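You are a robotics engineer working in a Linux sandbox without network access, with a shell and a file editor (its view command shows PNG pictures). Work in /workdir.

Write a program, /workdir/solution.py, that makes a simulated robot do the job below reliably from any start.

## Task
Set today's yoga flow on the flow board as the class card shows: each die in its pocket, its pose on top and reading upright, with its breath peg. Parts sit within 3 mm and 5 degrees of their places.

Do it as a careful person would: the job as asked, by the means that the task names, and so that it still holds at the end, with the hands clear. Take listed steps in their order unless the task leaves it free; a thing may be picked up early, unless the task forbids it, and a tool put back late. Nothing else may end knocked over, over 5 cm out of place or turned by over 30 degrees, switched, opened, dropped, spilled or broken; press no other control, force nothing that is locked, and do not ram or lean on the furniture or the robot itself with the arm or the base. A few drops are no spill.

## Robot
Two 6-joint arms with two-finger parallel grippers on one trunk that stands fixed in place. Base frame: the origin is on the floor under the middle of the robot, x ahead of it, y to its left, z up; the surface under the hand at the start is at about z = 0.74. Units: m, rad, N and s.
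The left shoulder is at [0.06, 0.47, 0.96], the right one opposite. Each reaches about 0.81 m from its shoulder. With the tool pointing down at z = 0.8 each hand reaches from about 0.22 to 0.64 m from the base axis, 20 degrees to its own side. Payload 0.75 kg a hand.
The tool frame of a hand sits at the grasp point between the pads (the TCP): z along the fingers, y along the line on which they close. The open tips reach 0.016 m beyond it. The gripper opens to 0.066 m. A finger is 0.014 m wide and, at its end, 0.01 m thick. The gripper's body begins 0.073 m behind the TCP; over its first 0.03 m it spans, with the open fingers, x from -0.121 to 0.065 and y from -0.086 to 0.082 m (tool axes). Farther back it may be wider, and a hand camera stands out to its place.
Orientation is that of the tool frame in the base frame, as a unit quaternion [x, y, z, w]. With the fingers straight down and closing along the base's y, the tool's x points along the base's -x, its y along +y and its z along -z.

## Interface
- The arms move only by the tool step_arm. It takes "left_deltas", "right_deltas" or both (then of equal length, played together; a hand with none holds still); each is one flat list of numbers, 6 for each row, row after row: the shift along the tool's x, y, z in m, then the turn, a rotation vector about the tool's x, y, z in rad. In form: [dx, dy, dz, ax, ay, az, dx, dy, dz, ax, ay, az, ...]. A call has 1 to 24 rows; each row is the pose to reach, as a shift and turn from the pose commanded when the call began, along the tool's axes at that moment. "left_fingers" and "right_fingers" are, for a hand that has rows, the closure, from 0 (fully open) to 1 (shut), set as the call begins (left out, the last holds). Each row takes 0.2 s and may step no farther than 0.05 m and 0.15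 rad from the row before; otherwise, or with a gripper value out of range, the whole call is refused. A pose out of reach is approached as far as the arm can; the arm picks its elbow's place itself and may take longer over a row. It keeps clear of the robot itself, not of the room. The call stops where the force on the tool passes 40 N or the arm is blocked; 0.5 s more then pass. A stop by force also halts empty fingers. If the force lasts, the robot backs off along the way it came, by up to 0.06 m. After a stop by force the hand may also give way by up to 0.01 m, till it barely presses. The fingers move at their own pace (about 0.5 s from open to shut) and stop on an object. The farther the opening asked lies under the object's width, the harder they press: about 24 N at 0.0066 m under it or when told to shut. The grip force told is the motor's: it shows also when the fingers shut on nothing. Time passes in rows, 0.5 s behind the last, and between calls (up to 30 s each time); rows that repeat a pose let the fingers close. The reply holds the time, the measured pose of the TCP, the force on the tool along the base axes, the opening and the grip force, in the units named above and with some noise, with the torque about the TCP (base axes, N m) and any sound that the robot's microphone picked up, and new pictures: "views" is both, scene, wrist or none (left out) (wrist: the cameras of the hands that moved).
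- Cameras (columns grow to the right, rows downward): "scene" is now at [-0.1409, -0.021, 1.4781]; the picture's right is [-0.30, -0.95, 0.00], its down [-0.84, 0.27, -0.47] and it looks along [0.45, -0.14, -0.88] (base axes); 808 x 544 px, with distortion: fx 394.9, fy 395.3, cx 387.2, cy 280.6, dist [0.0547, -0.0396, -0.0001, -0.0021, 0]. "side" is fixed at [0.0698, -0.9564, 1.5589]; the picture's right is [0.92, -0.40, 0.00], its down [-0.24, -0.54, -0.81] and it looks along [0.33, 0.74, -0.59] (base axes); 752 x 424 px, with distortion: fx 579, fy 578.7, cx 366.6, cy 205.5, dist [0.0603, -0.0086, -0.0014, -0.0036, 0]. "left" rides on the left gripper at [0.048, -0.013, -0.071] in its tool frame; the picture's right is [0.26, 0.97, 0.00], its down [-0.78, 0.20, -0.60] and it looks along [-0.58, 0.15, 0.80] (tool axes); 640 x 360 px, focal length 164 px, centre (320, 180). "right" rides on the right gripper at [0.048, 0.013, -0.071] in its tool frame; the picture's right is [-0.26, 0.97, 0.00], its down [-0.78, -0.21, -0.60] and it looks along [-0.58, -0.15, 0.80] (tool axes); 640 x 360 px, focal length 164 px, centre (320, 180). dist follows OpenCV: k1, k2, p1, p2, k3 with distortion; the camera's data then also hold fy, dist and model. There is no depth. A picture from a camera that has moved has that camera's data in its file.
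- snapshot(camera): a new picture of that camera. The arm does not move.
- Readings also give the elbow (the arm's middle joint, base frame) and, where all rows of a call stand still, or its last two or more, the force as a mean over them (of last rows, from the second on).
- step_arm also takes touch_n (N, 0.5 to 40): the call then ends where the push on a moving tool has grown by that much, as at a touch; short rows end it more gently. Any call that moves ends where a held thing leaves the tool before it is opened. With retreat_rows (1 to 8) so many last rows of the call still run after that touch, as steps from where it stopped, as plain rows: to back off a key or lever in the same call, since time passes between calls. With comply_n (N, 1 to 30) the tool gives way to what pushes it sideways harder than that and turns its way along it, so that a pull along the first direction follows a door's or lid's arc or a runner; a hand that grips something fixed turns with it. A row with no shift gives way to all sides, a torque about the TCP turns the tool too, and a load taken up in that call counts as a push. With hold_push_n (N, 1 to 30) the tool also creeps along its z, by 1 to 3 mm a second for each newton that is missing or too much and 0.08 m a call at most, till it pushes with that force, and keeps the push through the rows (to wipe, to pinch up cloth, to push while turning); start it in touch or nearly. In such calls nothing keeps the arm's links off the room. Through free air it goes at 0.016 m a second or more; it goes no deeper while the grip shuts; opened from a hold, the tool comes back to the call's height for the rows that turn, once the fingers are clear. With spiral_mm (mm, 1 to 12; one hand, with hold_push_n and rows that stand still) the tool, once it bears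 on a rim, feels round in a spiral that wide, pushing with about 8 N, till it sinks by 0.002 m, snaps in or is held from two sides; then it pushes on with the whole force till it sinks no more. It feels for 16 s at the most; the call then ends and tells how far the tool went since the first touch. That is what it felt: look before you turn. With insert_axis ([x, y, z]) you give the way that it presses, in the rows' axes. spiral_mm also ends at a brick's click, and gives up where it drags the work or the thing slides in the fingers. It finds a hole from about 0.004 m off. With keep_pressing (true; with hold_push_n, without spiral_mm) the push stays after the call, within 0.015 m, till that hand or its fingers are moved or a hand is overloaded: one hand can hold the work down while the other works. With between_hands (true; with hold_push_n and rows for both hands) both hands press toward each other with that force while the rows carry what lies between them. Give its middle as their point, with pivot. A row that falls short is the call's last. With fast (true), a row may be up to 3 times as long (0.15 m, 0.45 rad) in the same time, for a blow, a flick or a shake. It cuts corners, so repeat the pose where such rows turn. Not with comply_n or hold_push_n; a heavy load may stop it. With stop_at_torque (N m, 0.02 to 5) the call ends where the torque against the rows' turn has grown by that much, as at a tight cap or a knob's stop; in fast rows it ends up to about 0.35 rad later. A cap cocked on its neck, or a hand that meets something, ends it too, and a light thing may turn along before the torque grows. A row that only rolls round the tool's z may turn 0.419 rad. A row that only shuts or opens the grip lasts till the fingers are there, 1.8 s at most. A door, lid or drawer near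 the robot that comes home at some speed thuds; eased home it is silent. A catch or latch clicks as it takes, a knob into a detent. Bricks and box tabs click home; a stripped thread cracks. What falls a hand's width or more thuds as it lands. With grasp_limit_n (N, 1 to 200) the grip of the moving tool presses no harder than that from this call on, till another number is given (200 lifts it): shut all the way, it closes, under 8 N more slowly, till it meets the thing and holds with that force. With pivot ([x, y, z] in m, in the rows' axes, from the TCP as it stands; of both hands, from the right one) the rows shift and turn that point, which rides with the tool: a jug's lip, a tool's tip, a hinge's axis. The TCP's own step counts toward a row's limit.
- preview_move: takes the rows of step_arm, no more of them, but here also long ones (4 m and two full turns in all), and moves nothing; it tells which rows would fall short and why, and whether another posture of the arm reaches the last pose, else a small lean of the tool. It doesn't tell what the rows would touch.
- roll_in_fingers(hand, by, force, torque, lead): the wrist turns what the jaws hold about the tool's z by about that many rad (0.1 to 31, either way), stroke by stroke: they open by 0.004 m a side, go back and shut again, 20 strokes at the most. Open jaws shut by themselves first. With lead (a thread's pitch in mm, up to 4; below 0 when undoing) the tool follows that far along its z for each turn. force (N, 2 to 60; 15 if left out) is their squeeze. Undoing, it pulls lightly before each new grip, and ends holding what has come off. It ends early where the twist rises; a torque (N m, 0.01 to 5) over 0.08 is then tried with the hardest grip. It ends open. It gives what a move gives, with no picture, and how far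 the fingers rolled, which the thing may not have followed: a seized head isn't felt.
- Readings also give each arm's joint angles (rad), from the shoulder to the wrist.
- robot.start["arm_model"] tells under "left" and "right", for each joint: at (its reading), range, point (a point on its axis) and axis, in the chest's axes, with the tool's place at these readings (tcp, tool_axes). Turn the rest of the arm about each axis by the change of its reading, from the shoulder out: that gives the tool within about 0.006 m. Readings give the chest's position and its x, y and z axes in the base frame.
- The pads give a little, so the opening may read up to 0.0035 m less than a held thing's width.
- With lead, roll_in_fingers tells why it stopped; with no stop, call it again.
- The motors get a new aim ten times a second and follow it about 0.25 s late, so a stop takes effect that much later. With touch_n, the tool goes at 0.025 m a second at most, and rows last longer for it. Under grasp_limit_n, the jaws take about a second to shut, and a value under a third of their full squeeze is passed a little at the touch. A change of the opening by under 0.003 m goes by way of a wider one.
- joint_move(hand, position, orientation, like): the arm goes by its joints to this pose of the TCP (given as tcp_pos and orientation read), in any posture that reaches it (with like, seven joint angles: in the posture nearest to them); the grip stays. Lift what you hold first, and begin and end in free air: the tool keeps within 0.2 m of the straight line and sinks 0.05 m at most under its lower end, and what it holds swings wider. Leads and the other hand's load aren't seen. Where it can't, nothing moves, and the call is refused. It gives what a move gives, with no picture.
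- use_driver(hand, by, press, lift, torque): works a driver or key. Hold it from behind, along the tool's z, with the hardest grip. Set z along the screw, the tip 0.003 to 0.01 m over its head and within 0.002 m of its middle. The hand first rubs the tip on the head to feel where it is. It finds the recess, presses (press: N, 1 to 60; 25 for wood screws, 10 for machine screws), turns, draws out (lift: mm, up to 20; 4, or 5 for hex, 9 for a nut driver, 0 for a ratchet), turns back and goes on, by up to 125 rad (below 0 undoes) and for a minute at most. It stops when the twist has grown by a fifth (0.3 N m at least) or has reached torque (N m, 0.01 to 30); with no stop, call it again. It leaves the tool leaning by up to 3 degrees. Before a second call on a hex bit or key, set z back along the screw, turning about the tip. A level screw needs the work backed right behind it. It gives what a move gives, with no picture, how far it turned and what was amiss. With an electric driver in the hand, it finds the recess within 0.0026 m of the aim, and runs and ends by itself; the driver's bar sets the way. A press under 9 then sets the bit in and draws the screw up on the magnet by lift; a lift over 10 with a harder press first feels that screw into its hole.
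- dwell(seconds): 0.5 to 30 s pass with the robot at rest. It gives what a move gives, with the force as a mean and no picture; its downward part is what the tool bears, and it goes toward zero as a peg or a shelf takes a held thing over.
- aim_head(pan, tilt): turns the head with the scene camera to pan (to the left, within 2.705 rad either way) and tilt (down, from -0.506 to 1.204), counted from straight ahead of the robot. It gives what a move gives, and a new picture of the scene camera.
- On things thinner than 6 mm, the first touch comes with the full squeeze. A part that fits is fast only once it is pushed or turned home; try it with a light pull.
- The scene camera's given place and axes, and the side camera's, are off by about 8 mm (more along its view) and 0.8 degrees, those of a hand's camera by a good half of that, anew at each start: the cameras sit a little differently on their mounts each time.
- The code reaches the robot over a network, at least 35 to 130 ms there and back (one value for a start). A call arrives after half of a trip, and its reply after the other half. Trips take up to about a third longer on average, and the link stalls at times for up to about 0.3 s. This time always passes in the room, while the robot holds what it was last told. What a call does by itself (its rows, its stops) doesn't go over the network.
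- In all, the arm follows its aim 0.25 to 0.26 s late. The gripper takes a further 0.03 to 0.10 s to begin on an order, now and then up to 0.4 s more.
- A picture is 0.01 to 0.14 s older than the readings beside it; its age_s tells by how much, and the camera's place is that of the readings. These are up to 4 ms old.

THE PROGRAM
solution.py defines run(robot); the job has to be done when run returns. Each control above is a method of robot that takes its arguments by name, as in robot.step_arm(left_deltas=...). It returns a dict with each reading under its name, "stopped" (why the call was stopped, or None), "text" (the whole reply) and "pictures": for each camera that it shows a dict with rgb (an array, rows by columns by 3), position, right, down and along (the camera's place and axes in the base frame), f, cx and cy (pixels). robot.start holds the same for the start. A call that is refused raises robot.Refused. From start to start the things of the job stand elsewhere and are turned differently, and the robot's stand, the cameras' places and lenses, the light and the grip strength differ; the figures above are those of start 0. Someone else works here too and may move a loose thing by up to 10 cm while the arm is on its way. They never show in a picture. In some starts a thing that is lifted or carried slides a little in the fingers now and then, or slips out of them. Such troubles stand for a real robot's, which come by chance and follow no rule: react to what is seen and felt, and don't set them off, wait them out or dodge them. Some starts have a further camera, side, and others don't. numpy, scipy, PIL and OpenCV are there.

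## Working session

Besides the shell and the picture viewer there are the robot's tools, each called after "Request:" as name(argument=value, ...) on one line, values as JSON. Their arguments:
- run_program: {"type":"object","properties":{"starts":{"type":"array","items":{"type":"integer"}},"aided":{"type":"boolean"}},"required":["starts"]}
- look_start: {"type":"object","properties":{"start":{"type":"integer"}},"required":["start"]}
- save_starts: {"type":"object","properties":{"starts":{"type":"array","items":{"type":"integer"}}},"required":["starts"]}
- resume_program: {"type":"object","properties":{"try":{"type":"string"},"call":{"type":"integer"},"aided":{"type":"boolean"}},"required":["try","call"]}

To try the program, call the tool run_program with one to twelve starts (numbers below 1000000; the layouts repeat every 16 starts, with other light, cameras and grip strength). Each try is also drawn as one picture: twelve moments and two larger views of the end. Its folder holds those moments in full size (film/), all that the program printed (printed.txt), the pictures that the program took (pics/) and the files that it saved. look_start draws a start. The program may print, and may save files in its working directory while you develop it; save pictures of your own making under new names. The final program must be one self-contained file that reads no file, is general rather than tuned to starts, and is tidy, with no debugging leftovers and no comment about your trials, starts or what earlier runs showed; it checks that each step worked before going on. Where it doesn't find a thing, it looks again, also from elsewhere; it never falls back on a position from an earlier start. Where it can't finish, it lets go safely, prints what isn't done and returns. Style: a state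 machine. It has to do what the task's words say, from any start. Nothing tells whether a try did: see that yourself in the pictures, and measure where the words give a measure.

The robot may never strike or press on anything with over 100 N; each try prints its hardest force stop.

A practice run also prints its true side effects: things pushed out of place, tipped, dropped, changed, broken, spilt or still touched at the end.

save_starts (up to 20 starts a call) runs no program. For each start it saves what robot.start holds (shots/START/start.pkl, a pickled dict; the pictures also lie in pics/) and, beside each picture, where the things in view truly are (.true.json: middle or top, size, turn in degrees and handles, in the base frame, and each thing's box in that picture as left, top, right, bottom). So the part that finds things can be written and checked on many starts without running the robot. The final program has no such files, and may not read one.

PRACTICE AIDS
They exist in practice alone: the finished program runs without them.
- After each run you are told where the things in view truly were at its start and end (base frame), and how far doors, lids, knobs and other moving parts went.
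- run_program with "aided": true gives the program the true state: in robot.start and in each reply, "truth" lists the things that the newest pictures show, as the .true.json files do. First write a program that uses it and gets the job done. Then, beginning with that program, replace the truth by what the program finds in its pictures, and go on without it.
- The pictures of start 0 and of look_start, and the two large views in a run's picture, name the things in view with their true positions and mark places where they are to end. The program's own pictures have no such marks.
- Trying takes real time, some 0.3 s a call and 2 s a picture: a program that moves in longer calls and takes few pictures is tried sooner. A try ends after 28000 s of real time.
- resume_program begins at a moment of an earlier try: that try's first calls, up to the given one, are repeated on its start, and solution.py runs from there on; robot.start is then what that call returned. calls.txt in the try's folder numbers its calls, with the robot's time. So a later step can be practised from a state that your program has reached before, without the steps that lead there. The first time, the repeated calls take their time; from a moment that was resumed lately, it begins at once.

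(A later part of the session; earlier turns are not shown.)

```bash
cd /workdir && cat src/geo.py src/vis.py && cut -c1-200 src/ink.py
```

```text
# ---------------------------------------------------------------- geometry

def rx(a):
    c, s = np.cos(a), np.sin(a)
    return np.array([[1.0, 0, 0], [0, c, -s], [0, s, c]])


def ry(a):
    c, s = np.cos(a), np.sin(a)
    return np.array([[c, 0, s], [0, 1.0, 0], [-s, 0, c]])


def rz(a):
    c, s = np.cos(a), np.sin(a)
    return np.array([[c, -s, 0], [s, c, 0], [0, 0, 1.0]])


def rot(v):
    return cv2.Rodrigues(np.array(v, float))[0]


def rotvec(R):
    return Rotation.from_matrix(R).as_rotvec()


def pose(R=np.eye(3), p=(0, 0, 0)):
    T = np.eye(4)
    T[:3, :3], T[:3, 3] = R, p
    return T


def inv(T):
    return pose(T[:3, :3].T, -T[:3, :3].T @ T[:3, 3])


def apply(T, X):
    return X @ T[:3, :3].T + T[:3, 3]


def twist(x):
    return pose(rot(x[3:]), x[:3])


def untwist(T):
    return np.r_[T[:3, 3], rotvec(T[:3, :3])]


def unit(v):
    return v / (np.linalg.norm(v, axis=-1, keepdims=True) + 1e-12)


def grid(*axes):
    return np.stack(np.meshgrid(*axes, indexing="ij"), -1).reshape(-1, len(axes))


def heading(v):
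    return np.arctan2(v[1], v[0])


def wrap(angle, period=2 * np.pi):
    return (angle + period / 2) % period - period / 2


def levelled(W):
    """The pose turned the least way that makes one of its axes vertical."""
    axis = W[:3, np.abs(W[2, :3]).argmax()]
    return pose(rot(np.cross(axis * np.sign(axis[2]), UP)) @ W[:3, :3], W[:3, 3])


def tool(p, yaw=0.0, tilt=0.0):
    """Tool pose with the fingers down, leaning out toward `yaw` by `tilt` (the camera's side goes down)."""
    return pose(rz(yaw) @ ry(np.pi - tilt), p)


# ---------------------------------------------------------------- arm kinematics

SIDE = {"left": -1.0, "right": 1.0}
SHOULDER = {"left": np.array([0.06, 0.47, 0.96]), "right": np.array([0.06, -0.47, 0.96])}
UPPER, BEND, FORE, HAND = 0.30585, 0.19595, 0.300, 0.1997
Q_LOW = np.array([-2.97, -1.73, 0.38, -2.0, 0.25, -2.97])
Q_HIGH = np.array([2.97, 1.195, 3.02, 2.0, 2.11, 2.97])


def fk(hand, q):
    s = SIDE[hand]
    A = rz(s * q[0])
    F = A @ ry(q[1] + q[2])
    R = F @ rz(s * q[3]) @ ry(q[4]) @ rz(s * q[5])
    return pose(R, SHOULDER[hand] + UPPER * (A @ ry(q[1] + BEND))[:, 2] + FORE * F[:, 2] + HAND * R[:, 2])


def ik(hand, T):
    """Joint angles with the elbow up and the wrist bent down, or None out of reach."""
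    s = SIDE[hand]
    w = T[:3, 3] - HAND * T[:3, 2] - SHOULDER[hand]
    cosine = (w @ w - UPPER ** 2 - FORE ** 2) / (2 * UPPER * FORE)
    if abs(cosine) >= 1:
        return None
    elbow = np.arccos(cosine)
    lean = np.arctan2(np.hypot(w[0], w[1]), w[2]) - np.arctan2(FORE * np.sin(elbow), UPPER + FORE * cosine)
    M = (rz(heading(w)) @ ry(lean + elbow)).T @ T[:3, :3]
    return np.array([s * heading(w), lean - BEND, elbow + BEND, s * np.arctan2(M[1, 2], M[0, 2]),
                     np.arccos(np.clip(M[2, 2], -1, 1)), s * np.arctan2(M[2, 1], -M[2, 0])])


# ---------------------------------------------------------------- pictures and model fitting

def camera_mount(hand):
    """Nominal pose of a hand's camera in the tool frame."""
    s = SIDE[hand]
    axes = np.array([[-s * 0.2567, 0.9665, 0], [-0.7754, -s * 0.2060, -0.5970], [-0.5770, -s * 0.1533, 0.8022]]).T
    return pose(rot(rotvec(axes)), [0.048, s * 0.0128, -0.071])


def picture_pose(picture):
    axes = np.c_[picture["right"], picture["down"], picture["along"]]
    return pose(rot(rotvec(axes)), picture["position"])


def sample(image, uv):
    flat = np.clip(uv, -1e4, 1e4).reshape(-1, 1, 2).astype(np.float32)
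    if not len(flat):
        return np.zeros(uv.shape[:-1] + image.shape[2:], np.float32)
    parts = [cv2.remap(image, part, None, cv2.INTER_LINEAR, borderMode=cv2.BORDER_REPLICATE)
             for part in np.array_split(flat, len(flat) // 30000 + 1)]
    return np.concatenate(parts).reshape(uv.shape[:-1] + image.shape[2:])


def finger_points(shape, width, side):
    """Points given as (x, distance outward from the tip's face, z) in mm, placed on one finger."""
    return (np.asarray(shape) * 1e-3 + [0, width / 2, 0]) * [1, side, 1]


class View:
    """One picture as a pinhole camera at pose T; `blocked` marks what the fingers hide."""

    def __init__(self, picture, T, gain=1.0):
        rgb = np.ascontiguousarray(picture["rgb"])
        self.f = np.array([picture["f"], picture.get("fy", picture["f"])], float)
        self.c = np.array([picture["cx"], picture["cy"]], float)
        if picture.get("dist") is not None:
            K = np.array([[self.f[0], 0, self.c[0]], [0, self.f[1], self.c[1]], [0, 0, 1]])
            rgb = cv2.undistort(rgb, K, np.asarray(picture["dist"], float))
        self.rgb = cv2.GaussianBlur(rgb.astype(np.float32), (0, 0), 0.6) * np.float32(gain)
        self.T = T
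        self.blocked = np.zeros(rgb.shape[:2], np.uint8)
        self.maps = {}

    def pixels(self, Y):
        return Y[..., :2] / np.maximum(Y[..., 2:], 1e-3) * self.f + self.c

    def project(self, X):
        return self.pixels(apply(inv(self.T), X))

    def on_plane(self, uv, z):
        """Where the rays through these pixels meet the level plane at height z."""
        rays = np.concatenate([(uv - self.c) / self.f, np.ones(np.shape(uv)[:-1] + (1,))], -1) @ self.T[:3, :3].T
        return self.T[:3, 3] + rays * ((z - self.T[2, 3]) / np.minimum(rays[..., 2:], -1e-3))

    def draw(self, mask, Y):
        """Fills the outline of the convex body with corners Y (camera frame) into the mask."""
        Y = Y[Y[:, 2] > 0.004]
        if len(Y) > 2:
            hull = cv2.convexHull(np.clip(self.pixels(Y), -4000, 4000).astype(np.float32))
            cv2.fillConvexPoly(mask, np.round(hull * 4).astype(np.int32), 1, shift=2)
        return mask

    def block_fingers(self, mount, width):
        for side in (-1, 1):
            for piece in FINGER_PIECES:
                self.draw(self.blocked, apply(inv(mount), finger_points(piece, width, side)))
        self.blocked = cv2.dilate(self.blocked, np.ones((3, 3), np.uint8))

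    def clear(self, uv, mask=None):
        """Which pixels lie in the picture and are not hidden."""
        mask = self.blocked if mask is None else mask
        h, w = mask.shape
        u, v = np.round(np.clip(np.moveaxis(uv, -1, 0), -9, 9999)).astype(int)
        return (u > 0) & (u < w - 1) & (v > 0) & (v < h - 1) & (mask[np.clip(v, 0, h - 1), np.clip(u, 0, w - 1)] == 0)

    def colour(self, name):
        """How much each pixel looks like that material, from 0 to 1."""
        if name not in self.maps:
            if "hsv" not in self.maps:
                self.maps["hsv"] = cv2.cvtColor(cv2.GaussianBlur(self.rgb, (0, 0), 0.5), cv2.COLOR_RGB2HSV)
            self.maps[name] = likeness(self.maps["hsv"], name)
            if name in BREATHS:
                wood = self.colour("wood")
                self.maps[name] = with_blurred_rim(self.maps[name], wood if name == "orange" else 1 - wood)
        return self.maps[name]


def ramp(x, low, high):
    return np.clip((x - low) / (high - low + 1e-12), 0, 1)


def likeness(hsv, name):
    hue, sat, value = hsv[..., 0], hsv[..., 1], hsv[..., 2]
    if name == "black":
        return ramp(value, 0.72 * GREY, 0.5 * GREY) * ramp(sat, 0.6, 0.45)
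    if name == "grey":
        return ramp(sat, 0.24, 0.14) * ramp(value, 0.25 * GREY, 0.45 * GREY)
    centre, spread, pale, deep = COLOURS[name]
    off = np.abs((hue - centre + 180) % 360 - 180)
    if name == "orange":
        sat = sat - np.interp(value / GREY, (0.4, 1.2, 2.0), (0.92, 0.7, 0.53)) + 0.02 * np.clip(29 - hue, -6, 4)
    if name == "yellow":
        sat = sat + 0.025 * np.clip(hue - 43, 0, 8)
    return ramp(off, spread + 4, spread - 2) * ramp(sat, pale, deep) * ramp(value, 0.12 * GREY, 0.25 * GREY)


def with_blurred_rim(own, blend):
    """Blur makes the rim of an orange patch look like wood, and that of a blue one on wood grey; such a rim is thin."""
    rim = cv2.morphologyEx(blend * (own < 0.5), cv2.MORPH_TOPHAT, np.ones((5, 5), np.uint8))
    return np.maximum(own, rim * cv2.dilate(own, np.ones((3, 3), np.uint8)))


def image_normals(view, T, X, along, toward):
    """Pixels of edge points X and the picture's unit normals of the edges, on the side of `toward`."""
    Y = apply(T, X)
    uv = view.pixels(Y)
    t = unit(view.pixels(Y + 1e-4 * along @ T[:3, :3].T) - uv)
    n = np.c_[-t[:, 1], t[:, 0]]
    n *= np.sign(((view.pixels(Y + 1e-4 * toward @ T[:3, :3].T) - uv) * n).sum(1))[:, None]
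    return uv, n, Y[:, 2] > 0.012


def scan_lines(uv, n, reach):
    steps = np.arange(-reach - 2, reach + 2.01, 0.5)
    return steps, uv[:, None] + steps[None, :, None] * n[:, None]


def strongest(steps, strength, reach):
    """Sub-pixel place and height of the best peak of each scan line, near peaks preferred."""
    offsets = steps[1:-1]
    weighted = strength * (np.abs(offsets) <= reach + 0.01) * (1 - 0.3 * (offsets / reach) ** 2)
    i = np.clip(weighted.argmax(1), 1, len(offsets) - 2)
    rows = np.arange(len(i))
    a, b, c = strength[rows, i - 1], strength[rows, i], strength[rows, i + 1]
    shift = 0.25 * (a - c) / np.minimum(a - 2 * b + c, -1e-9)
    return offsets[i] + np.clip(shift, -0.5, 0.5), b * (np.abs(shift) < 0.5) * (weighted.max(1) > 0)


def bright_edges(view, T, X, along, bright, reach, mask, least=0.035):
    """Matches edge points to steps in brightness that rise toward `bright`."""
    uv, n, ahead = image_normals(view, T, X, along, bright)
    steps, lines = scan_lines(uv, n, reach)
    seen = ahead & view.clear(uv, mask)
    level = sample(view.rgb, lines)[..., :2].mean(-1)
    free = view.clear(lines, mask)
    rise = (level[:, 2:] - level[:, :-2]) / (level.max(1, keepdims=True) + 10) * (free[:, 2:] & free[:, :-2])
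    offset, height = strongest(steps, rise, reach)
    return X[seen], (uv + offset[:, None] * n)[seen], n[seen], ramp(height, least * 0.6, least * 2)[seen]


def colour_edges(view, T, X, along, outward, reach, mask, name):
    """Matches outline points to the places where the material `name` ends."""
    uv, n, ahead = image_normals(view, T, X, along, outward)
    steps, lines = scan_lines(uv, n, reach)
    seen = ahead & view.clear(uv, mask) & view.clear(uv + 1.5 * n, mask)
    rgb = sample(view.rgb, lines)
    member = view.colour(name)
    ends = sample(member, lines[:, 1:-1] - 1.75 * n[:, None]) - sample(member, lines[:, 1:-1] + 1.75 * n[:, None])
    change = rgb[:, 2:] - rgb[:, :-2]
    if name != "black":
        change = change - 0.7 * change.mean(-1, keepdims=True)
    free = view.clear(lines, mask)
    strength = np.linalg.norm(change, axis=-1) * ramp(ends, 0.1, 0.45) * (free[:, 2:] & free[:, :-2])
    offset, height = strongest(steps, strength, reach)
    return X[seen], (uv + offset[:, None] * n)[seen], n[seen], ramp(height, 0.01 * GREY, 0.04 * GREY)[seen]


def any_edges(view, T, X, along, outward, reach, mask):
    """Matches outline points to any change of colour or brightness."""
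    uv, n, ahead = image_normals(view, T, X, along, outward)
    steps, lines = scan_lines(uv, n, reach)
    seen = ahead & view.clear(uv, mask)
    rgb, free = sample(view.rgb, lines), view.clear(lines, mask)
    change = np.linalg.norm(rgb[:, 2:] - rgb[:, :-2], axis=-1) / (rgb.max((1, 2))[:, None] + 10)
    offset, height = strongest(steps, change * (free[:, 2:] & free[:, :-2]), reach)
    return X[seen], (uv + offset[:, None] * n)[seen], n[seen], ramp(height, 0.04, 0.14)[seen]


def joined(*matches):
    return [np.concatenate(part) for part in zip(*matches)]


def weighted(match, factor):
    return match[:3] + (match[3] * factor,)


def belief(shift, turn, axes=np.eye(3)):
    """Information matrix of a pose from its spreads (m, rad) along the given axes."""
    A = np.kron(np.eye(2), axes)
    return A @ np.diag(1 / np.r_[np.broadcast_to(shift, 3), np.broadcast_to(turn, 3)] ** 2) @ A.T


class Fit:
    """A model's pose in the camera frame, with how well the picture bore it out."""

    def __init__(self, T, support, count, information):
        self.T, self.support, self.count, self.information = T, support, count, information


def fit_pose(view, T, match, reaches, prior, pivot, expected=None):
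    """Robust least squares on the matches; `prior` ties the pose to `expected`, turning about `pivot`."""
    expected = T if expected is None else expected
    centre = pose(p=pivot)
    fit = Fit(T, 0.0, 0, prior)
    for reach in reaches:
        X, uv, n, w = match(T, reach)
        if len(X) < 6:
            return Fit(T, 0.0, 0, prior)
        scale = max(0.5, reach / 4)
        for _ in range(4):
            Y = apply(T, X)
            r = ((view.pixels(Y) - uv) * n).sum(1)
            g = n * view.f / Y[:, 2:]
            g = np.c_[g, -(g * Y[:, :2]).sum(1) / Y[:, 2]]
            J = np.c_[g, np.cross(Y - pivot, g)]
            weight = w / (1 + (r / scale) ** 2) ** 2 / (2 * scale) ** 2
            H = J.T @ (J * weight[:, None]) + prior
            e = untwist(inv(centre) @ T @ inv(expected) @ centre)
            T = centre @ twist(-np.linalg.solve(H, J.T @ (weight * r) + prior @ e)) @ inv(centre) @ T
        good = (np.abs(r) < 0.9) & (w > 0.02)
        fit = Fit(T, good.mean(), int(good.sum()), H)
    return fit


def fit_mount(view, hand, width):
    """Pose of the camera in the tool frame, from the outline of the finger tips."""
    X, along, outward = [], [], []
    for side in (-1, 1):
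        for a, b, count, first, last in FINGER_OUTLINE:
            a, b = finger_points([a, b], width, side)
            X.append(a + (b - a) * np.linspace(first, last, count)[:, None])
            along.append(np.tile(unit(b - a), (count, 1)))
            outward.append(-side * np.cross(along[-1], X[-1] - camera_mount(hand)[:3, 3]))
    X, along, outward = np.concatenate(X), np.concatenate(along), unit(np.concatenate(outward))
    T = inv(camera_mount(hand))
    _, n, _ = image_normals(view, T, X, along, outward)
    shifts = grid(*[np.linspace(-0.012, 0.012, 21)] * 3)
    uv = view.pixels(apply(T, X) + shifts[:, None])
    level = np.log(view.rgb.mean(2) + 12)
    score = np.clip(sample(level, uv + 2 * n) - sample(level, uv - 2 * n), -0.5, 0.7).mean(1)
    T = pose(p=shifts[score.argmax()]) @ T
    fit = fit_pose(view, T, lambda T, reach: bright_edges(view, T, X, along, outward, reach, view.blocked),
                   (3, 2, 2), belief(0.01, 0.002), apply(T, TIP))
    return inv(fit.T), fit.support


# ---------------------------------------------------------------- outlines of the things

def box_creases(half, spacing):
    """Points on a box's twelve edges, with the normals of the two faces that meet there."""
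    rows = []
    for k in range(3):
        i, j = (k + 1) % 3, (k + 2) % 3
        count = max(2, int(2 * half[k] / spacing))
        for t in (np.arange(count) + 0.5) / count * 2 - 1:
            for si, sj in ((1, 1), (1, -1), (-1, 1), (-1, -1)):
                a, b = si * np.eye(3)[i], sj * np.eye(3)[j]
                rows.append([(a + b + t * np.eye(3)[k]) * half, a, b])
    return np.moveaxis(np.array(rows), 1, 0)


def rounded_outline(creases, radius, eye):
    """The part of the creases, rounded with that radius, that forms the outline seen from `eye`."""
    X, a, b = creases
    along = np.cross(a, b)
    n = unit(np.cross(along, X - eye))
    n *= np.sign((n * (a + b)).sum(1))[:, None]
    keep = ((n * a).sum(1) >= 0) & ((n * b).sum(1) >= 0)
    return (X + radius * n)[keep], along[keep], n[keep]


def likely_poses(view, material, creases, T, pivot, spread, count):
    """Poses of a box near T that put its material inside its outline and none outside, each searched from coarse to fine."""
    X, a, b = (part @ T[:3, :3].T for part in creases)
    random, best = np.random.default_rng(0), np.zeros((count, 6))
    size = np.ptp(view.pixels(X + T[:3, 3]), axis=0).min()
    for scale, blur in zip((1.3, 0.6, 0.3, 0.12), np.clip(size / 60, 0.2, 1) * np.array([6, 4, 2.5, 1.5])):
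        shakes = best[:, None] + scale * random.multivariate_normal(np.zeros(6), spread, (count, 300))
        turns = Rotation.from_rotvec(-shakes.reshape(-1, 6)[:, 3:]).as_matrix().reshape(count, -1, 3, 3)
        Y = (X + T[:3, 3] - pivot) @ turns + pivot + shakes[:, :, None, :3]
        outline = (Y * (a @ turns)).sum(-1) * (Y * (b @ turns)).sum(-1) < 0
        step = (a + b) @ turns * Y[..., 2:] * 1.5 * blur / view.f[0]
        level = cv2.GaussianBlur(view.colour(material), (0, 0), blur)
        contrast = sample(level, view.pixels(Y - step)) - sample(level, view.pixels(Y + step))
        scores = (contrast * outline * view.clear(view.pixels(Y))).sum(-1) / (outline.sum(-1) + 1)
        best = shakes[np.arange(count), scores.argmax(1)]
    return [pose(p=pivot) @ twist(x) @ pose(p=-pivot) @ T for x in best]


def board_rims():
    """Points on the rims of the pockets and holes, with the direction away from the opening."""
    rows = []
    for slot in range(SLOTS):
        for angle in np.arange(4) * np.pi / 2:
            for t in np.linspace(-0.85, 0.85, 10):
                rows.append([pocket_point(slot) + rz(angle) @ [POCKET_HALF, t * POCKET_HALF, 0], rz(angle)[:, 0], [0] * 3])
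        for angle in np.arange(16) * np.pi / 8:
            rows.append([hole_point(slot) + HOLE_RADIUS * rz(angle)[:, 0], rz(angle)[:, 0], [1] * 3])
    X, away, hole = np.moveaxis(np.array(rows, float), 1, 0)
    return X, away, hole[:, 0] > 0


def pocket_point(slot):
    return np.array([(slot - 2.5) * PITCH, POCKET_V, 0])


def hole_point(slot):
    return np.array([(slot - 2.5) * PITCH, HOLE_V, 0])


BOARD_RIMS = board_rims()
BOARD_CREASES = box_creases(BOARD_HALF - BOARD_ROUND, 0.007)
BOARD_CREASES[0] -= [0, 0, BOARD_HALF[2]]


def board_matches(view, mask):
    """The board's frame lies in the middle of its top, x from slot 1 to 6 and y toward the numbers."""
    def match(T, reach):
        eye = inv(T)[:3, 3]
        X, away, hole = BOARD_RIMS
        overhung = ((eye - X) * away).sum(1) > 0.03 * eye[2]
        along = np.cross(away, UP)
        return joined(
            bright_edges(view, T, X[overhung], along[overhung], away[overhung], reach, mask),
            weighted(bright_edges(view, T, *(part[hole & ~overhung] for part in (X, along, away)), reach, mask), 0.4),
            weighted(colour_edges(view, T, *rounded_outline(BOARD_CREASES, BOARD_ROUND, eye), reach, mask, "wood"), 0.5))
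    return match

# The printed poses as a font: twelve upright faces of 48 by 48 cells, each cell 0 (bare) to 3 (ink).
POSES = "COW CAT DOG PLANK COBRA CHILD TREE STAFF STAR BOAT WHEEL CHAIR".split()
FONT = np.frombuffer(zlib.decompress(base64.b64decode("""
eNrtXYu24yAIzJD//+dtIyAaVOi293X0nG1721ExiToO6B7HTr83Aetv7I9EWH3T/Hie7c/3b/pf7c+4vjjH+OevjwxQW84A/nyYfKWCXuOfOZ5J/5riFVYy
rvAEUzAhgH8Y/sxCpRm0wOO6jiXJDVjh+yp/M55m95fS+Pvzf047AJyvJj0MkS76DcNEbCwpj9hRH7byh98IXH0KVy8nkj5Zrg+ccYkU9Xy7PpZ/V4+44bVE
QXB2KrnhFI9ievmRM0jCaCQ0eGCJb8pnY0DeGHrBuAHXFeGmY4LnK1i7OxfiPqFmTNA7d6DeMi/D7dNOO8nDlEBTN9Gv4DI/hnKYCTiSAcwhaDq1d3OwmoWA
7QTTDqybihhbkrZScHZsjDf5MS0+y9+wnJL/Y77e+O/FO2Rnzn+89QX+8jBIpDOpUpthi3nMQbkVFxOYDVuMuXp46biF/o/KL7eGiQCPDJjcXqpjBz1XLlfu
MR4Vjwt/IlQ+6kJsjgc38VoVUTEICzp/rYzKc/p45ZfJPCTkEMLWaTrgYlOfnd4zVBBlniRkCJN0MMSNSfArS8hi+ML2KFqByBxRAsckJlhBlVhiGYwZCDTZ
Wh2oIEn4en1oxSh7nr2oALenZprBIbRTvMf6Jxn8BwAjPPxHflTBUGobSDpjQwddedzD/+Yc0sgI1GtBI/GWIDIvoao8g7WIzO6XIHtWNce9X4+HAUwJWCll
MuYbBOEvJKYwBxo0gBy8yrPw8cWetnwWqPy1VzG6fqKJACRqtjbaCFLD51+0qJNtmBBWeyexxaCddvr+ETcFz3FIda/l8Akaqd6yMC+kA8goe2SX2Qjio3wY
hj9Ijig+Uge68lY5cKsfSz1hQO0RxU9VzdHMT3vGyHZd8V7pn6pXXO6d/pKiiCAy8Reucr0Wtxn1D8pTKlH8VRszEHLXYTitH+3517NoNnKAf7SYxRiW2ouw
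g8tWxx5WsCB+vicIxaR7e43hxd/FDFT+JHrLfdhpp//r9uklVXKUyIpKaRHq04QjYxC9UEEK/1IFGZ2OshkkgCml7KUzJHKYDMhkkACmSC+oOWgsKHgC5Tle
//pVhBksTNxW7KGVwK0MQ8ZQTngbtViVlrBU5Z72zTEJZKJyADRvjnTGZIZqKF4RRsq9vSl2DFf15Cz44h7CvVeDhRsRWtiPFMJXoODpdotVvFF7SDQaIhGm
XL5HonAx3QLrXT0eGi9EHERl74gz8TQRPzvttNNOi/kuMRHplJ3jBMEMeDHGC7EMdcAPMVIzP4QIo1VMAhlayNIitIhxBRoe2wXdD3Ss4TX3/WgNo0JglTIJ
nv0ysvPF3amZozV62rsEwpRsLDOjvI4GiQauLEICeo7CNtp7Ao5Kl6ILNSmYUmXnRhb9xTJzxnOM8g2v5av5Fn8jTMp+tL26+UFige7Xp8FT3YHhKVLoA6Ab
srVp0U4fG4Xmm0beo9Ns/Jt1KUo7wsKjCFJkxuKDdMmMg/hQ+WfMx2bwCU0qhf6Bz9v3SjhfMQA2sSnMaconL8CFtTOZ1UnEFBZtzuJ/6jOQDf0h2ccpWyHv
LLiEC1MTBKQ+JeeecjgPavnFZ+WVX/H8LPfmj/GkNl128IeZPUWDWthPHAPJctjNHnfjbn0FUaM53RuA9hUde90sYKcP8KrUOJskVvGQ5I3f+N+CT3sfb2lU
ROskW5PExkUWca8B5KWUHvRDBzJffDNb36v04zS6Xhc+JsJSJseHrLvBlQNICDHk7c5QOzy7q0DeU2WlJfUAk32DL3hZZabaf7On27cvjaeBQ1Q9iOIjQ9Wr
/f3v3syyScxOv50ueWmEH4zOw+H8HKQ3TRfGfhF7o0sLygcOZQKZXsGfaYEprS9lpvl4aJWM/pnzFspSO+yLU8dFZvvdS+ctrCpInrfQKT/T3fIMoPuqO6H8
pBfW+M7B5+iOlTmOoTxQdaIu5sdsyHYICq/xrojeql3455LpiVe6s8zgaYTnIOVCPCbl67fyKrFI7ok+QIvXIJ44HhWPGb6GP6uRA7y5T52SgwFh1UfM6kCb
Ou30K0Uk95fpPl9yhdrJhmTnILAFHlG4/IbbVD8lcECYeNwqWEWrdMWtg1uoPb/xZt8xuXqhU6SMJBIL5q6hPxSPFTKUNch/wnChYwnvIL2wDy9/Hlcyyp2S
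B4RlN0r8hGFmNKz4s6klQMxwITG8nj7TBrcUKlQPRHT0HDLnI1ZFZIivMcZHPWiQDLEY460HaYjHBA+X7gleZR29Bhjag9reuoD05KvqnkQXCzQ4tkq/fSL2
tLrTV44tlNb1wwErydhb3r1J6dhbip2vqCvy8HpfY2nP2HpfMWuLWjK4tqgDLM9jpPR5jF0s7bQCh8pOK6DcecsuU55IKG7d4woGRJxm9BkDvhUvfvr9cFu8
f/4PRrwde0CTiRaHp1s7fFAZxAF1TanDzKMDJejH7OiCbgvzTrHUeCTdoQUJMvLwvKtMd5eZ/Wlwo390y5eeAVQdct4qsZxiKMRHypdtbTeKKYSHxR8by4OA
E7XZLbbjeXb60EqNPr0Bm5J7yF9azP6wDFn/0SsZ6Ext/gdlTqCsO7wz4GD5tHRsepbHCfenDyFIOzdBHz7XIduLj7u/5efrOa/rP/JFN7c6goVO1zqQ+uE/
dgP5dVAPRzZXKtTdD46UMaHDZa0jxxU6eOWydRf8dZZPPXvZx0uBRbvV//+Gen5VIsHZHhMCJLvmp+0Vo8t3jsOsUrW6g86ww4EDrP6HF9VVeYz+w5KdvPQP
IlgsQg==
""")), np.uint8).reshape(-1, 48, 48).astype(np.float32) / 3
```

```bash
cd /workdir && cat src/see.py
```

```text
# ---------------------------------------------------------------- dice

# A face's frame holds its right, its up and its normal. Opposite faces show the same pose.
FACES = [np.eye(3), rx(np.pi)] + [rz(k * np.pi / 2) @ np.roll(np.eye(3), 1, 0) for k in range(4)]
FACE_POSE = (0, 0, 1, 2, 1, 2)
TURNS = [np.round(rz(k * np.pi / 2) @ face.T) for face in FACES for k in range(4)]
DIE_CREASES = box_creases(np.full(3, DIE_HALF - DIE_ROUND), 0.003)
DIE_CORNERS = grid(*[(-DIE_HALF, DIE_HALF)] * 3)
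FACE_CELLS = grid(*[np.linspace(-0.017, 0.017, 24)] * 2)


def printed(name, xy, blur):
    """Ink of a pose at points of its face, blurred by so many metres."""
    cell = 2 * DIE_HALF / FONT.shape[1]
    face = cv2.GaussianBlur(FONT[POSES.index(name)], (0, 0), blur / cell)
    return sample(face, (xy * [1, -1] + DIE_HALF) / cell - 0.5)


def stroke_edges(name):
    """Points on the outline of a pose's figure, with the direction into the ink."""
    xy = grid(np.arange(-0.018, 0.018, 0.0002), np.arange(-0.006, 0.018, 0.0002))
    xy = xy[np.abs(printed(name, xy, 0.0005) - 0.5) < 0.04]
    xy = xy[np.unique(np.round(xy / 0.0025), axis=0, return_index=True)[1]]
    slope = [printed(name, xy + d, 0.0008) - printed(name, xy - d, 0.0008) for d in 0.0004 * np.eye(2)]
    return np.c_[xy, np.full(len(xy), DIE_HALF)], unit(np.c_[slope[0], slope[1], np.zeros(len(xy))])


STROKES = {name: stroke_edges(name) for name in POSES}


def ink_level(rgb, colour):
    return -rgb[..., :2].mean(-1) if colour == "yellow" else rgb.min(-1)


def normalised(rows, floor=1e-6):
    rows = rows - rows.mean(-1, keepdims=True)
    return rows / np.sqrt((rows ** 2).sum(-1, keepdims=True) + floor ** 2 * rows.shape[-1])


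def facing(T, least):
    """The faces of a die at pose T (camera frame) that show, with the cosine of their slant."""
    eye = inv(T)[:3, 3]
    slants = [unit(eye - DIE_HALF * face[:, 2]) @ face[:, 2] for face in FACES]
    return [(k, slant) for k, slant in enumerate(slants) if slant > least]


def without_shading(level, free):
    """The values at a face's free cells, less their smooth part."""
    sums, shares = (cv2.GaussianBlur(np.float32(x).reshape(24, 24), (0, 0), 4).ravel() for x in (level * free, free))
    return level[free] - sums[free] / shares[free]


def ink_score(view, T, colour, mask):
    """How well the faces in view show the poses that this die would show there, up to 1."""
    total = weights = 0.0
    for k, slant in facing(T, 0.15):
        uv = view.pixels(apply(T, np.c_[FACE_CELLS, np.full(len(FACE_CELLS), DIE_HALF)] @ FACES[k].T))
        free = view.clear(uv, mask)
        if free.mean() > 0.3:
            blur = max(0.0006, 0.7 * T[2, 3] / view.f[0] / np.sqrt(slant))
            wanted = without_shading(printed(DICE[colour][FACE_POSE[k]], FACE_CELLS, blur), free)
            seen = without_shading(ink_level(sample(view.rgb, uv), colour), free)
            weight = free.mean() * slant ** 1.5
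            total += weight * normalised(wanted) @ normalised(seen, 0.02 * GREY)
            weights += weight
    return total / (weights + 0.02)


def die_matches(view, colour, mask):
    def match(T, reach):
        outline = rounded_outline(DIE_CREASES, DIE_ROUND, inv(T)[:3, 3])
        if colour == "black":
            found = [weighted(bright_edges(view, T, *outline, reach, mask, 0.06), 0.5)]
        else:
            found = [colour_edges(view, T, *outline, reach, mask, colour)]
        for k, _ in facing(T, 0.3) if T[2, 3] < 0.0016 * view.f[0] else []:
            X, into = (part @ FACES[k].T for part in STROKES[DICE[colour][FACE_POSE[k]]])
            bright = -into if colour == "yellow" else into
            found.append(bright_edges(view, T, X, np.cross(into, FACES[k][:, 2]), bright, reach, mask, 0.05))
        return joined(*found)
    return match


def die_guesses(view, colour, height, allowed, count):
    """Poses of a die whose top face, at that height, matches the picture best."""
    cell = 0.002
    xs, ys = (np.arange(low, high, cell) for low, high in WORK_AREA.T)
    points = grid(xs, ys, [height]).reshape(len(xs), len(ys), 3)
    Y = apply(inv(view.T), points)
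    uv = view.pixels(Y)
    shown = view.clear(uv) & (Y[..., 2] > 0.02) & (view.T[2, 3] - height > 0.25 * np.linalg.norm(Y, axis=-1))
    rgb = sample(view.rgb, uv)
    level = ink_level(rgb, colour)
    if colour == "black":
        ink = cv2.dilate(level, np.ones((13, 13), np.uint8))
        own = ramp(rgb.max(-1), 0.72 * ink, 0.55 * ink) * ramp(rgb.max(-1) - level, 0.22 * ink, 0.12 * ink)
    else:
        own = sample(view.colour(colour), uv)
    gate = cv2.blur(own * shown, (17, 17), borderType=cv2.BORDER_CONSTANT) * allowed(points)
    places = np.argwhere(gate[9:-9, 9:-9] > 0.25) + 9
    disc = grid(*[np.arange(-9, 10)] * 2)
    disc = disc[np.linalg.norm(disc, axis=1) < 9.3]
    patches = normalised(level[tuple(np.moveaxis(places[:, None] + disc, -1, 0))], 0.04 * GREY)
    if not len(places):
        return []
    blur = max(0.001, 0.8 * np.median(Y[..., 2][tuple(places.T)]) / view.f[0])
    turns = [rz(yaw) @ FACES[k].T for k in (0, 2, 3) for yaw in np.arange(48) * np.pi / 24]
    wanted = [printed(name, np.concatenate([disc * cell @ rz(yaw)[:2, :2] for yaw in np.arange(48) * np.pi / 24]), blur)
              for name in DICE[colour]]
    scores = patches @ normalised(np.reshape(wanted, (len(turns), -1))).T * ramp(gate[tuple(places.T)], 0.1, 0.45)[:, None]
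    guesses = []
    for _ in range(count):
        i, k = np.unravel_index(scores.argmax(), scores.shape)
        if scores[i, k] > 0.35:
            guesses.append((scores[i, k], pose(turns[k], points[tuple(places[i])] - DIE_HALF * UP)))
        scores[np.abs(places - places[i]).max(1) < 3] = 0
    return guesses


def resting_belief(view, shift, turn):
    return belief(shift, turn, view.T[:3, :3].T)


def find_die(view, colour, levels):
    """The die's pose in the base frame and its score. `levels` are heights it may rest on, each with where that holds."""
    best = (0.0, None)
    for floor, allowed in levels:
        for _, W in die_guesses(view, colour, floor + 2 * DIE_HALF, allowed, 3):
            T = inv(view.T) @ W
            loose = 1 if floor == TABLE else 3
            prior = resting_belief(view, (0.006, 0.006, 0.002 * loose), (0.02 * loose, 0.02 * loose, 0.15))
            fit = fit_pose(view, T, die_matches(view, colour, view.blocked), (3, 3, 2, 2), prior, T[:3, 3])
            score, k = max((ink_score(view, fit.T @ pose(turn), colour, view.blocked), k) for k, turn in enumerate(TURNS))
            score *= ramp(fit.support, 0.2, 0.6)
            if score > best[0]:
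                best = (score, view.T @ fit.T @ pose(TURNS[k]))
    return best


def find_tilted_die(view, colour, allowed):
    """The same for a die that has fallen and leans on something; its place is surer than its attitude."""
    best = (0.0, None)
    for uv, radius, _ in patch_middles(solid_patches(view, colour)):
        place = view.on_plane(uv, BOARD_TOP + 0.01)
        if 0.4 < radius * apply(inv(view.T), place)[2] / (DIE_HALF * view.f[0]) < 1.6 and allowed(place):
            score, W = search_die(view, colour, place)
            if score > max(best[0], 0.55):
                best = (score, pose(W[:3, :3], view.on_plane(view.project(W[:3, 3]), place[2])))
    return best


# ---------------------------------------------------------------- pegs

RING = np.array([rz(a)[:, 0] for a in np.arange(28) * np.pi / 14])
HEAD_CORNERS = np.concatenate([RING * r + z * UP for r, z in (
    (HEAD_RADIUS, HEAD_ROUND - HEAD_HALF), (HEAD_RADIUS, HEAD_HALF - HEAD_ROUND),
    (HEAD_RADIUS - HEAD_ROUND, -HEAD_HALF), (HEAD_RADIUS - HEAD_ROUND, HEAD_HALF))])
STEM_CORNERS = np.concatenate([RING * STEM_RADIUS + z * UP for z in (-HEAD_HALF, STEM_END)])


def cylinder_outline(radius, low, high, rounding, eye):
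    """Outline of an upright cylinder with rounded rims, seen from `eye`."""
    core = radius - rounding
    ends = np.repeat([[0, 0, -1.0], [0, 0, 1.0]], len(RING), 0)
    ring = np.tile(RING, (2, 1))
    parts = [rounded_outline((ring * core + np.where(ends < 0, low + rounding, high - rounding) * UP, ring, ends), rounding, eye)]
    if np.hypot(*eye[:2]) > 1.5 * radius:
        heights = np.linspace(low + rounding, high - rounding, 10)[1:-1, None] * UP
        for side in (-1, 1):
            n = rz(heading(eye) + side * np.arccos(radius / np.hypot(*eye[:2])))[:, 0]
            parts.append((n * radius + heights, np.tile(UP, (8, 1)), np.tile(n, (8, 1))))
    return joined(*parts)


def peg_matches(view, colour, mask):
    def match(T, reach):
        outline = cylinder_outline(HEAD_RADIUS, -HEAD_HALF, HEAD_HALF, HEAD_ROUND, inv(T)[:3, 3])
        return colour_edges(view, T, *outline, reach, mask, colour)
    return match


def head_surface():
    """Points on a peg's head, with their normals and the area that each stands for."""
    side = [(n * HEAD_RADIUS + z * UP, n, [1.0] * 3) for n in RING for z in np.linspace(-0.007, 0.007, 5)]
    ends = [(n * r + s * HEAD_HALF * UP, s * UP, [r / 0.008] * 3) for n in RING for r in (0.003, 0.005, 0.007) for s in (-1, 1)]
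    X, n, area = np.moveaxis(np.array(side + ends), 1, 0)
    return X, n, area[:, 0]


HEAD_SURFACE = head_surface()


def peg_masks(view, T):
    """The pixels of a peg's head and of as much of its stem as shows."""
    head, stem = (view.draw(np.zeros_like(view.blocked), apply(T, corners)) for corners in (HEAD_CORNERS, STEM_CORNERS))
    return (head & ~stem, stem) if inv(T)[2, 3] < -HEAD_HALF else (head, stem & ~head)


def lit_from_above(view, T, mask):
    """Correlation of a head's brightness with how far its surface faces up."""
    X, n, area = HEAD_SURFACE
    uv = view.pixels(apply(T, X))
    weight = area * np.maximum((unit(inv(T)[:3, 3] - X) * n).sum(1), 0) * view.clear(uv, mask) + 1e-9
    level = np.log(sample(view.rgb, uv).max(-1) + 10)
    spread = np.cov(level, np.maximum(n @ (view.T @ T)[2, :3], 0), aweights=weight)
    return spread[0, 1] / np.sqrt((spread[0, 0] + 0.002) * (spread[1, 1] + 0.002))


def peg_score(view, T, colour, own):
    """How well a peg at this pose covers its patch `own` and no more, with a little for its stem and its shading."""
    head, stem = peg_masks(view, T)
    left, top, w, h = cv2.boundingRect(head | stem)
    if w * h == 0:
        return 0.0
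    shading = lit_from_above(view, T, view.blocked | stem)
    reach = 1 + int(0.003 * view.f[0] / T[2, 3])
    window = np.s_[max(0, top - reach):top + h + reach, max(0, left - reach):left + w + reach]
    head, stem, free, own = head[window], stem[window], view.blocked[window] == 0, own[window]
    wood = view.colour("wood")[window] - view.colour(colour)[window]
    near = (cv2.dilate(head, np.ones((2 * reach + 1,) * 2, np.uint8)) > 0) & free
    head, own = (part | (stem * wood > 0.5) for part in (head, own))
    overlap = (own * head)[near].sum() / (np.maximum(own, head)[near].sum() + 0.15 * (head > free).sum() + 1)
    wood = wood[(stem > 0) & free]
    return overlap * (0.9 + 0.3 * shading + 0.3 * (wood - 0.4).sum() / (len(wood) + 0.05 * head.sum() + 1))


def peg_attitudes(floor, near):
    """The ways a peg can rest, each with its handicap: on its stem, seated, on its head, on its side or aslant."""
    yield np.eye(3), floor - STEM_END, 0.0
    if floor == BOARD_TOP:
        yield np.eye(3), floor + HEAD_HALF, 0.0
    yield rx(np.pi), floor + HEAD_HALF, 0.04 if near else 0.2
    for yaw in np.arange(6) * np.pi / 6:
        yield rz(yaw) @ ry(np.pi / 2), floor + HEAD_RADIUS, 0.12
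    for yaw, slant in grid(np.arange(8) * np.pi / 4, (0.4, 1.0)) if near else []:
        yield rz(yaw) @ ry(slant), floor + HEAD_HALF, 0.2


def solid_patches(view, colour):
    """The pixels of that colour, with the gleams inside them filled in."""
    own = cv2.morphologyEx((view.colour(colour) > 0.45).astype(np.uint8), cv2.MORPH_CLOSE, np.ones((3, 3), np.uint8))
    outlines, _ = cv2.findContours(own, cv2.RETR_EXTERNAL, cv2.CHAIN_APPROX_SIMPLE)
    return cv2.drawContours(own, outlines, -1, 1, -1) & (view.blocked == 0)


def patch_middles(own):
    """Middles of the patches, each with its inner radius in pixels and the size of the whole patch."""
    _, labels, stats, _ = cv2.connectedComponentsWithStats(own)
    depth = cv2.GaussianBlur(cv2.distanceTransform(np.pad(own, 1), cv2.DIST_L2, 5)[1:-1, 1:-1], (0, 0), 1)
    for _ in range(40):
        _, radius, _, (u, v) = cv2.minMaxLoc(depth)
        if radius < 1.2:
            return
        radius, area, middle = radius + 0.8, stats[labels[v, u], cv2.CC_STAT_AREA], np.array([u, v])
        patch = np.argwhere(labels == labels[v, u])[:, ::-1]
        for _ in range(3):
            middle = patch[np.linalg.norm(patch - middle, axis=1) < 1.5 * radius].mean(0)
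        yield middle, radius, area
        cv2.circle(depth, tuple(middle.round().astype(int).tolist()), int(1.7 * radius + 1), 0, -1)
        depth[v, u] = 0
        if area > 40 * radius ** 2 or radius > 45:
            depth[labels == labels[v, u]] = 0


def on_table(view, p):
    """Whether bare table shows round this place, as it does not round a pattern on the floor."""
    uv = view.project(np.concatenate([RING * r for r in (0.022, 0.032)]) + p)
    return sample(view.colour("grey"), uv[view.clear(uv)]).sum() > 0.3 * view.clear(uv).sum()


def find_pegs(view, colour, levels, farthest):
    """Scores and poses (base frame) of the pegs of that colour, the best first."""
    own, pegs = solid_patches(view, colour), []
    for uv, radius, area in patch_middles(own):
        best = (0.0, None)
        for floor, allowed in levels:
            for R, height, handicap in peg_attitudes(floor, view.T[2, 3] < TABLE + NEAR):
                W = pose(R, view.on_plane(uv, height))
                T = inv(view.T) @ W
                size = HEAD_RADIUS * view.f[0] / T[2, 3]
                if not (0.4 < radius / size < 1.9 and area < 25 * size ** 2 and np.linalg.norm(T[:3, 3]) < farthest
                        and allowed(W[:3, 3]) and (floor > TABLE or on_table(view, W[:3, 3]))):
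                    continue
                aslant = 0.1 < abs(R[2, 2]) < 0.99
                prior = resting_belief(view, (0.006, 0.006, 0.003), (0.3, 0.3, 0.3) if aslant else (0.02, 0.02, 0.3))
                reach = int(np.clip(0.4 * size, 2, 7))
                fit = fit_pose(view, T, peg_matches(view, colour, view.blocked), (reach + 1, reach, 2, 2), prior, T[:3, 3])
                for T in [fit.T, fit.T @ pose(rx(np.pi))] if abs(R[2, 2]) < 0.99 else [fit.T]:
                    W = view.T @ T
                    score = peg_score(view, T, colour, own) * (0.7 + 0.3 * fit.support) - handicap - ((W[2, 3] - height) / 0.025) ** 2
                    if score > best[0]:
                        best = (score, W)
        if best[0] > 0.4:
            pegs.append(best)
    kept = []
    for score, W in sorted(pegs, key=lambda peg: -peg[0]):
        if all(np.linalg.norm(W[:2, 3] - other[:2, 3]) > 0.016 for _, other in kept):
            kept.append((score, W))
    return kept


# ---------------------------------------------------------------- things seen again

def refit(view, T, match, prior, shakes):
    """The fit from near pose T; if that is poor, the best of the fits from T shaken in these ways."""
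    def fit_from(start):
        return fit_pose(view, start, match, (9, 6, 4, 3, 2, 2), prior, T[:3, 3], T)

    fit = fit_from(T)
    if fit.support < 0.7:
        fit = max([fit] + [fit_from(pose(rot(x[3:]) @ T[:3, :3], T[:3, 3] + x[:3])) for x in shakes], key=lambda fit: fit.count)
    return fit


def sight_die(view, T, colour, prior, shakes):
    """Score and pose (camera frame) of a die that is believed to be near T."""
    fit = refit(view, T, die_matches(view, colour, view.blocked), prior, shakes)
    score, k = max((ink_score(view, fit.T @ pose(turn), colour, view.blocked) - 0.04 * (k > 0), k) for k, turn in enumerate(TURNS))
    if k > 0:
        fit = refit(view, fit.T @ pose(TURNS[k]), die_matches(view, colour, view.blocked), prior, [])
    return score * ramp(fit.support, 0.2, 0.6), fit.T


def search_die(view, colour, place):
    """Score and pose (base frame) of a die that lies near this place in any attitude."""
    T, found = inv(view.T) @ pose(p=place), []
    for start in likely_poses(view, colour, box_creases(np.full(3, DIE_HALF - 0.001), 0.008), T, T[:3, 3], np.diag(np.repeat((0.006, 0.4), 3) ** 2), 16):
        start = max((start @ pose(turn) for turn in TURNS), key=lambda T: ink_score(view, T, colour, view.blocked))
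        score, start = sight_die(view, start, colour, belief(0.005, 0.2), [])
        found.append((score, view.T @ start))
    return max(found, key=lambda die: die[0])


def held_peg_matches(view, colour):
    """Near by, the stem shows too, and an end of the head that is seen at a slant gleams and loses its colour."""
    def match(T, reach):
        eye = inv(T)[:3, 3]
        head = cylinder_outline(HEAD_RADIUS, -HEAD_HALF, HEAD_HALF, HEAD_ROUND, eye)
        gleams = (head[2][:, 2] * np.sign(eye[2]) > 0.3) & (abs(unit(eye)[2]) < 0.65)
        found = [colour_edges(view, T, *(part[~gleams] for part in head), reach, view.blocked, colour)]
        if reach <= 4:
            stem = cylinder_outline(STEM_RADIUS, STEM_END, -HEAD_HALF, STEM_ROUND, eye)
            behind_head = view.draw(view.blocked.copy(), apply(T, HEAD_CORNERS * 1.08))
            found += [any_edges(view, T, *stem, reach, behind_head),
                      weighted(any_edges(view, T, *(part[gleams] for part in head), reach, view.blocked), 0.6)]
        return joined(*found)
    return match


def sight_peg(view, T, colour, prior, shakes):
    fit = refit(view, T, held_peg_matches(view, colour), prior, shakes)
    return peg_score(view, fit.T, colour, solid_patches(view, colour)) * ramp(fit.support, 0.1, 0.45), fit.T


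def set_board_matches(view, dice, others):
    """Matches of the board and of the dice in its pockets; `others` are corners (base frame) of what hides some of it."""
    def hidden_by(bodies, mask):
        mask = mask.copy()
        for corners in bodies:
            view.draw(mask, corners)
        return cv2.dilate(mask, np.ones((3, 3), np.uint8))

    behind_others = hidden_by([apply(inv(view.T), corners) for corners in others], view.blocked)

    def match(T, reach):
        found = [board_matches(view, hidden_by([apply(T @ P, DIE_CORNERS) for _, P in dice], behind_others))(T, reach)]
        for colour, P in dice:
            X, uv, n, w = die_matches(view, colour, behind_others)(T @ P, reach)
            found.append((apply(P, X), uv, n, 0.15 * w))
        return joined(*found)
    return match
```

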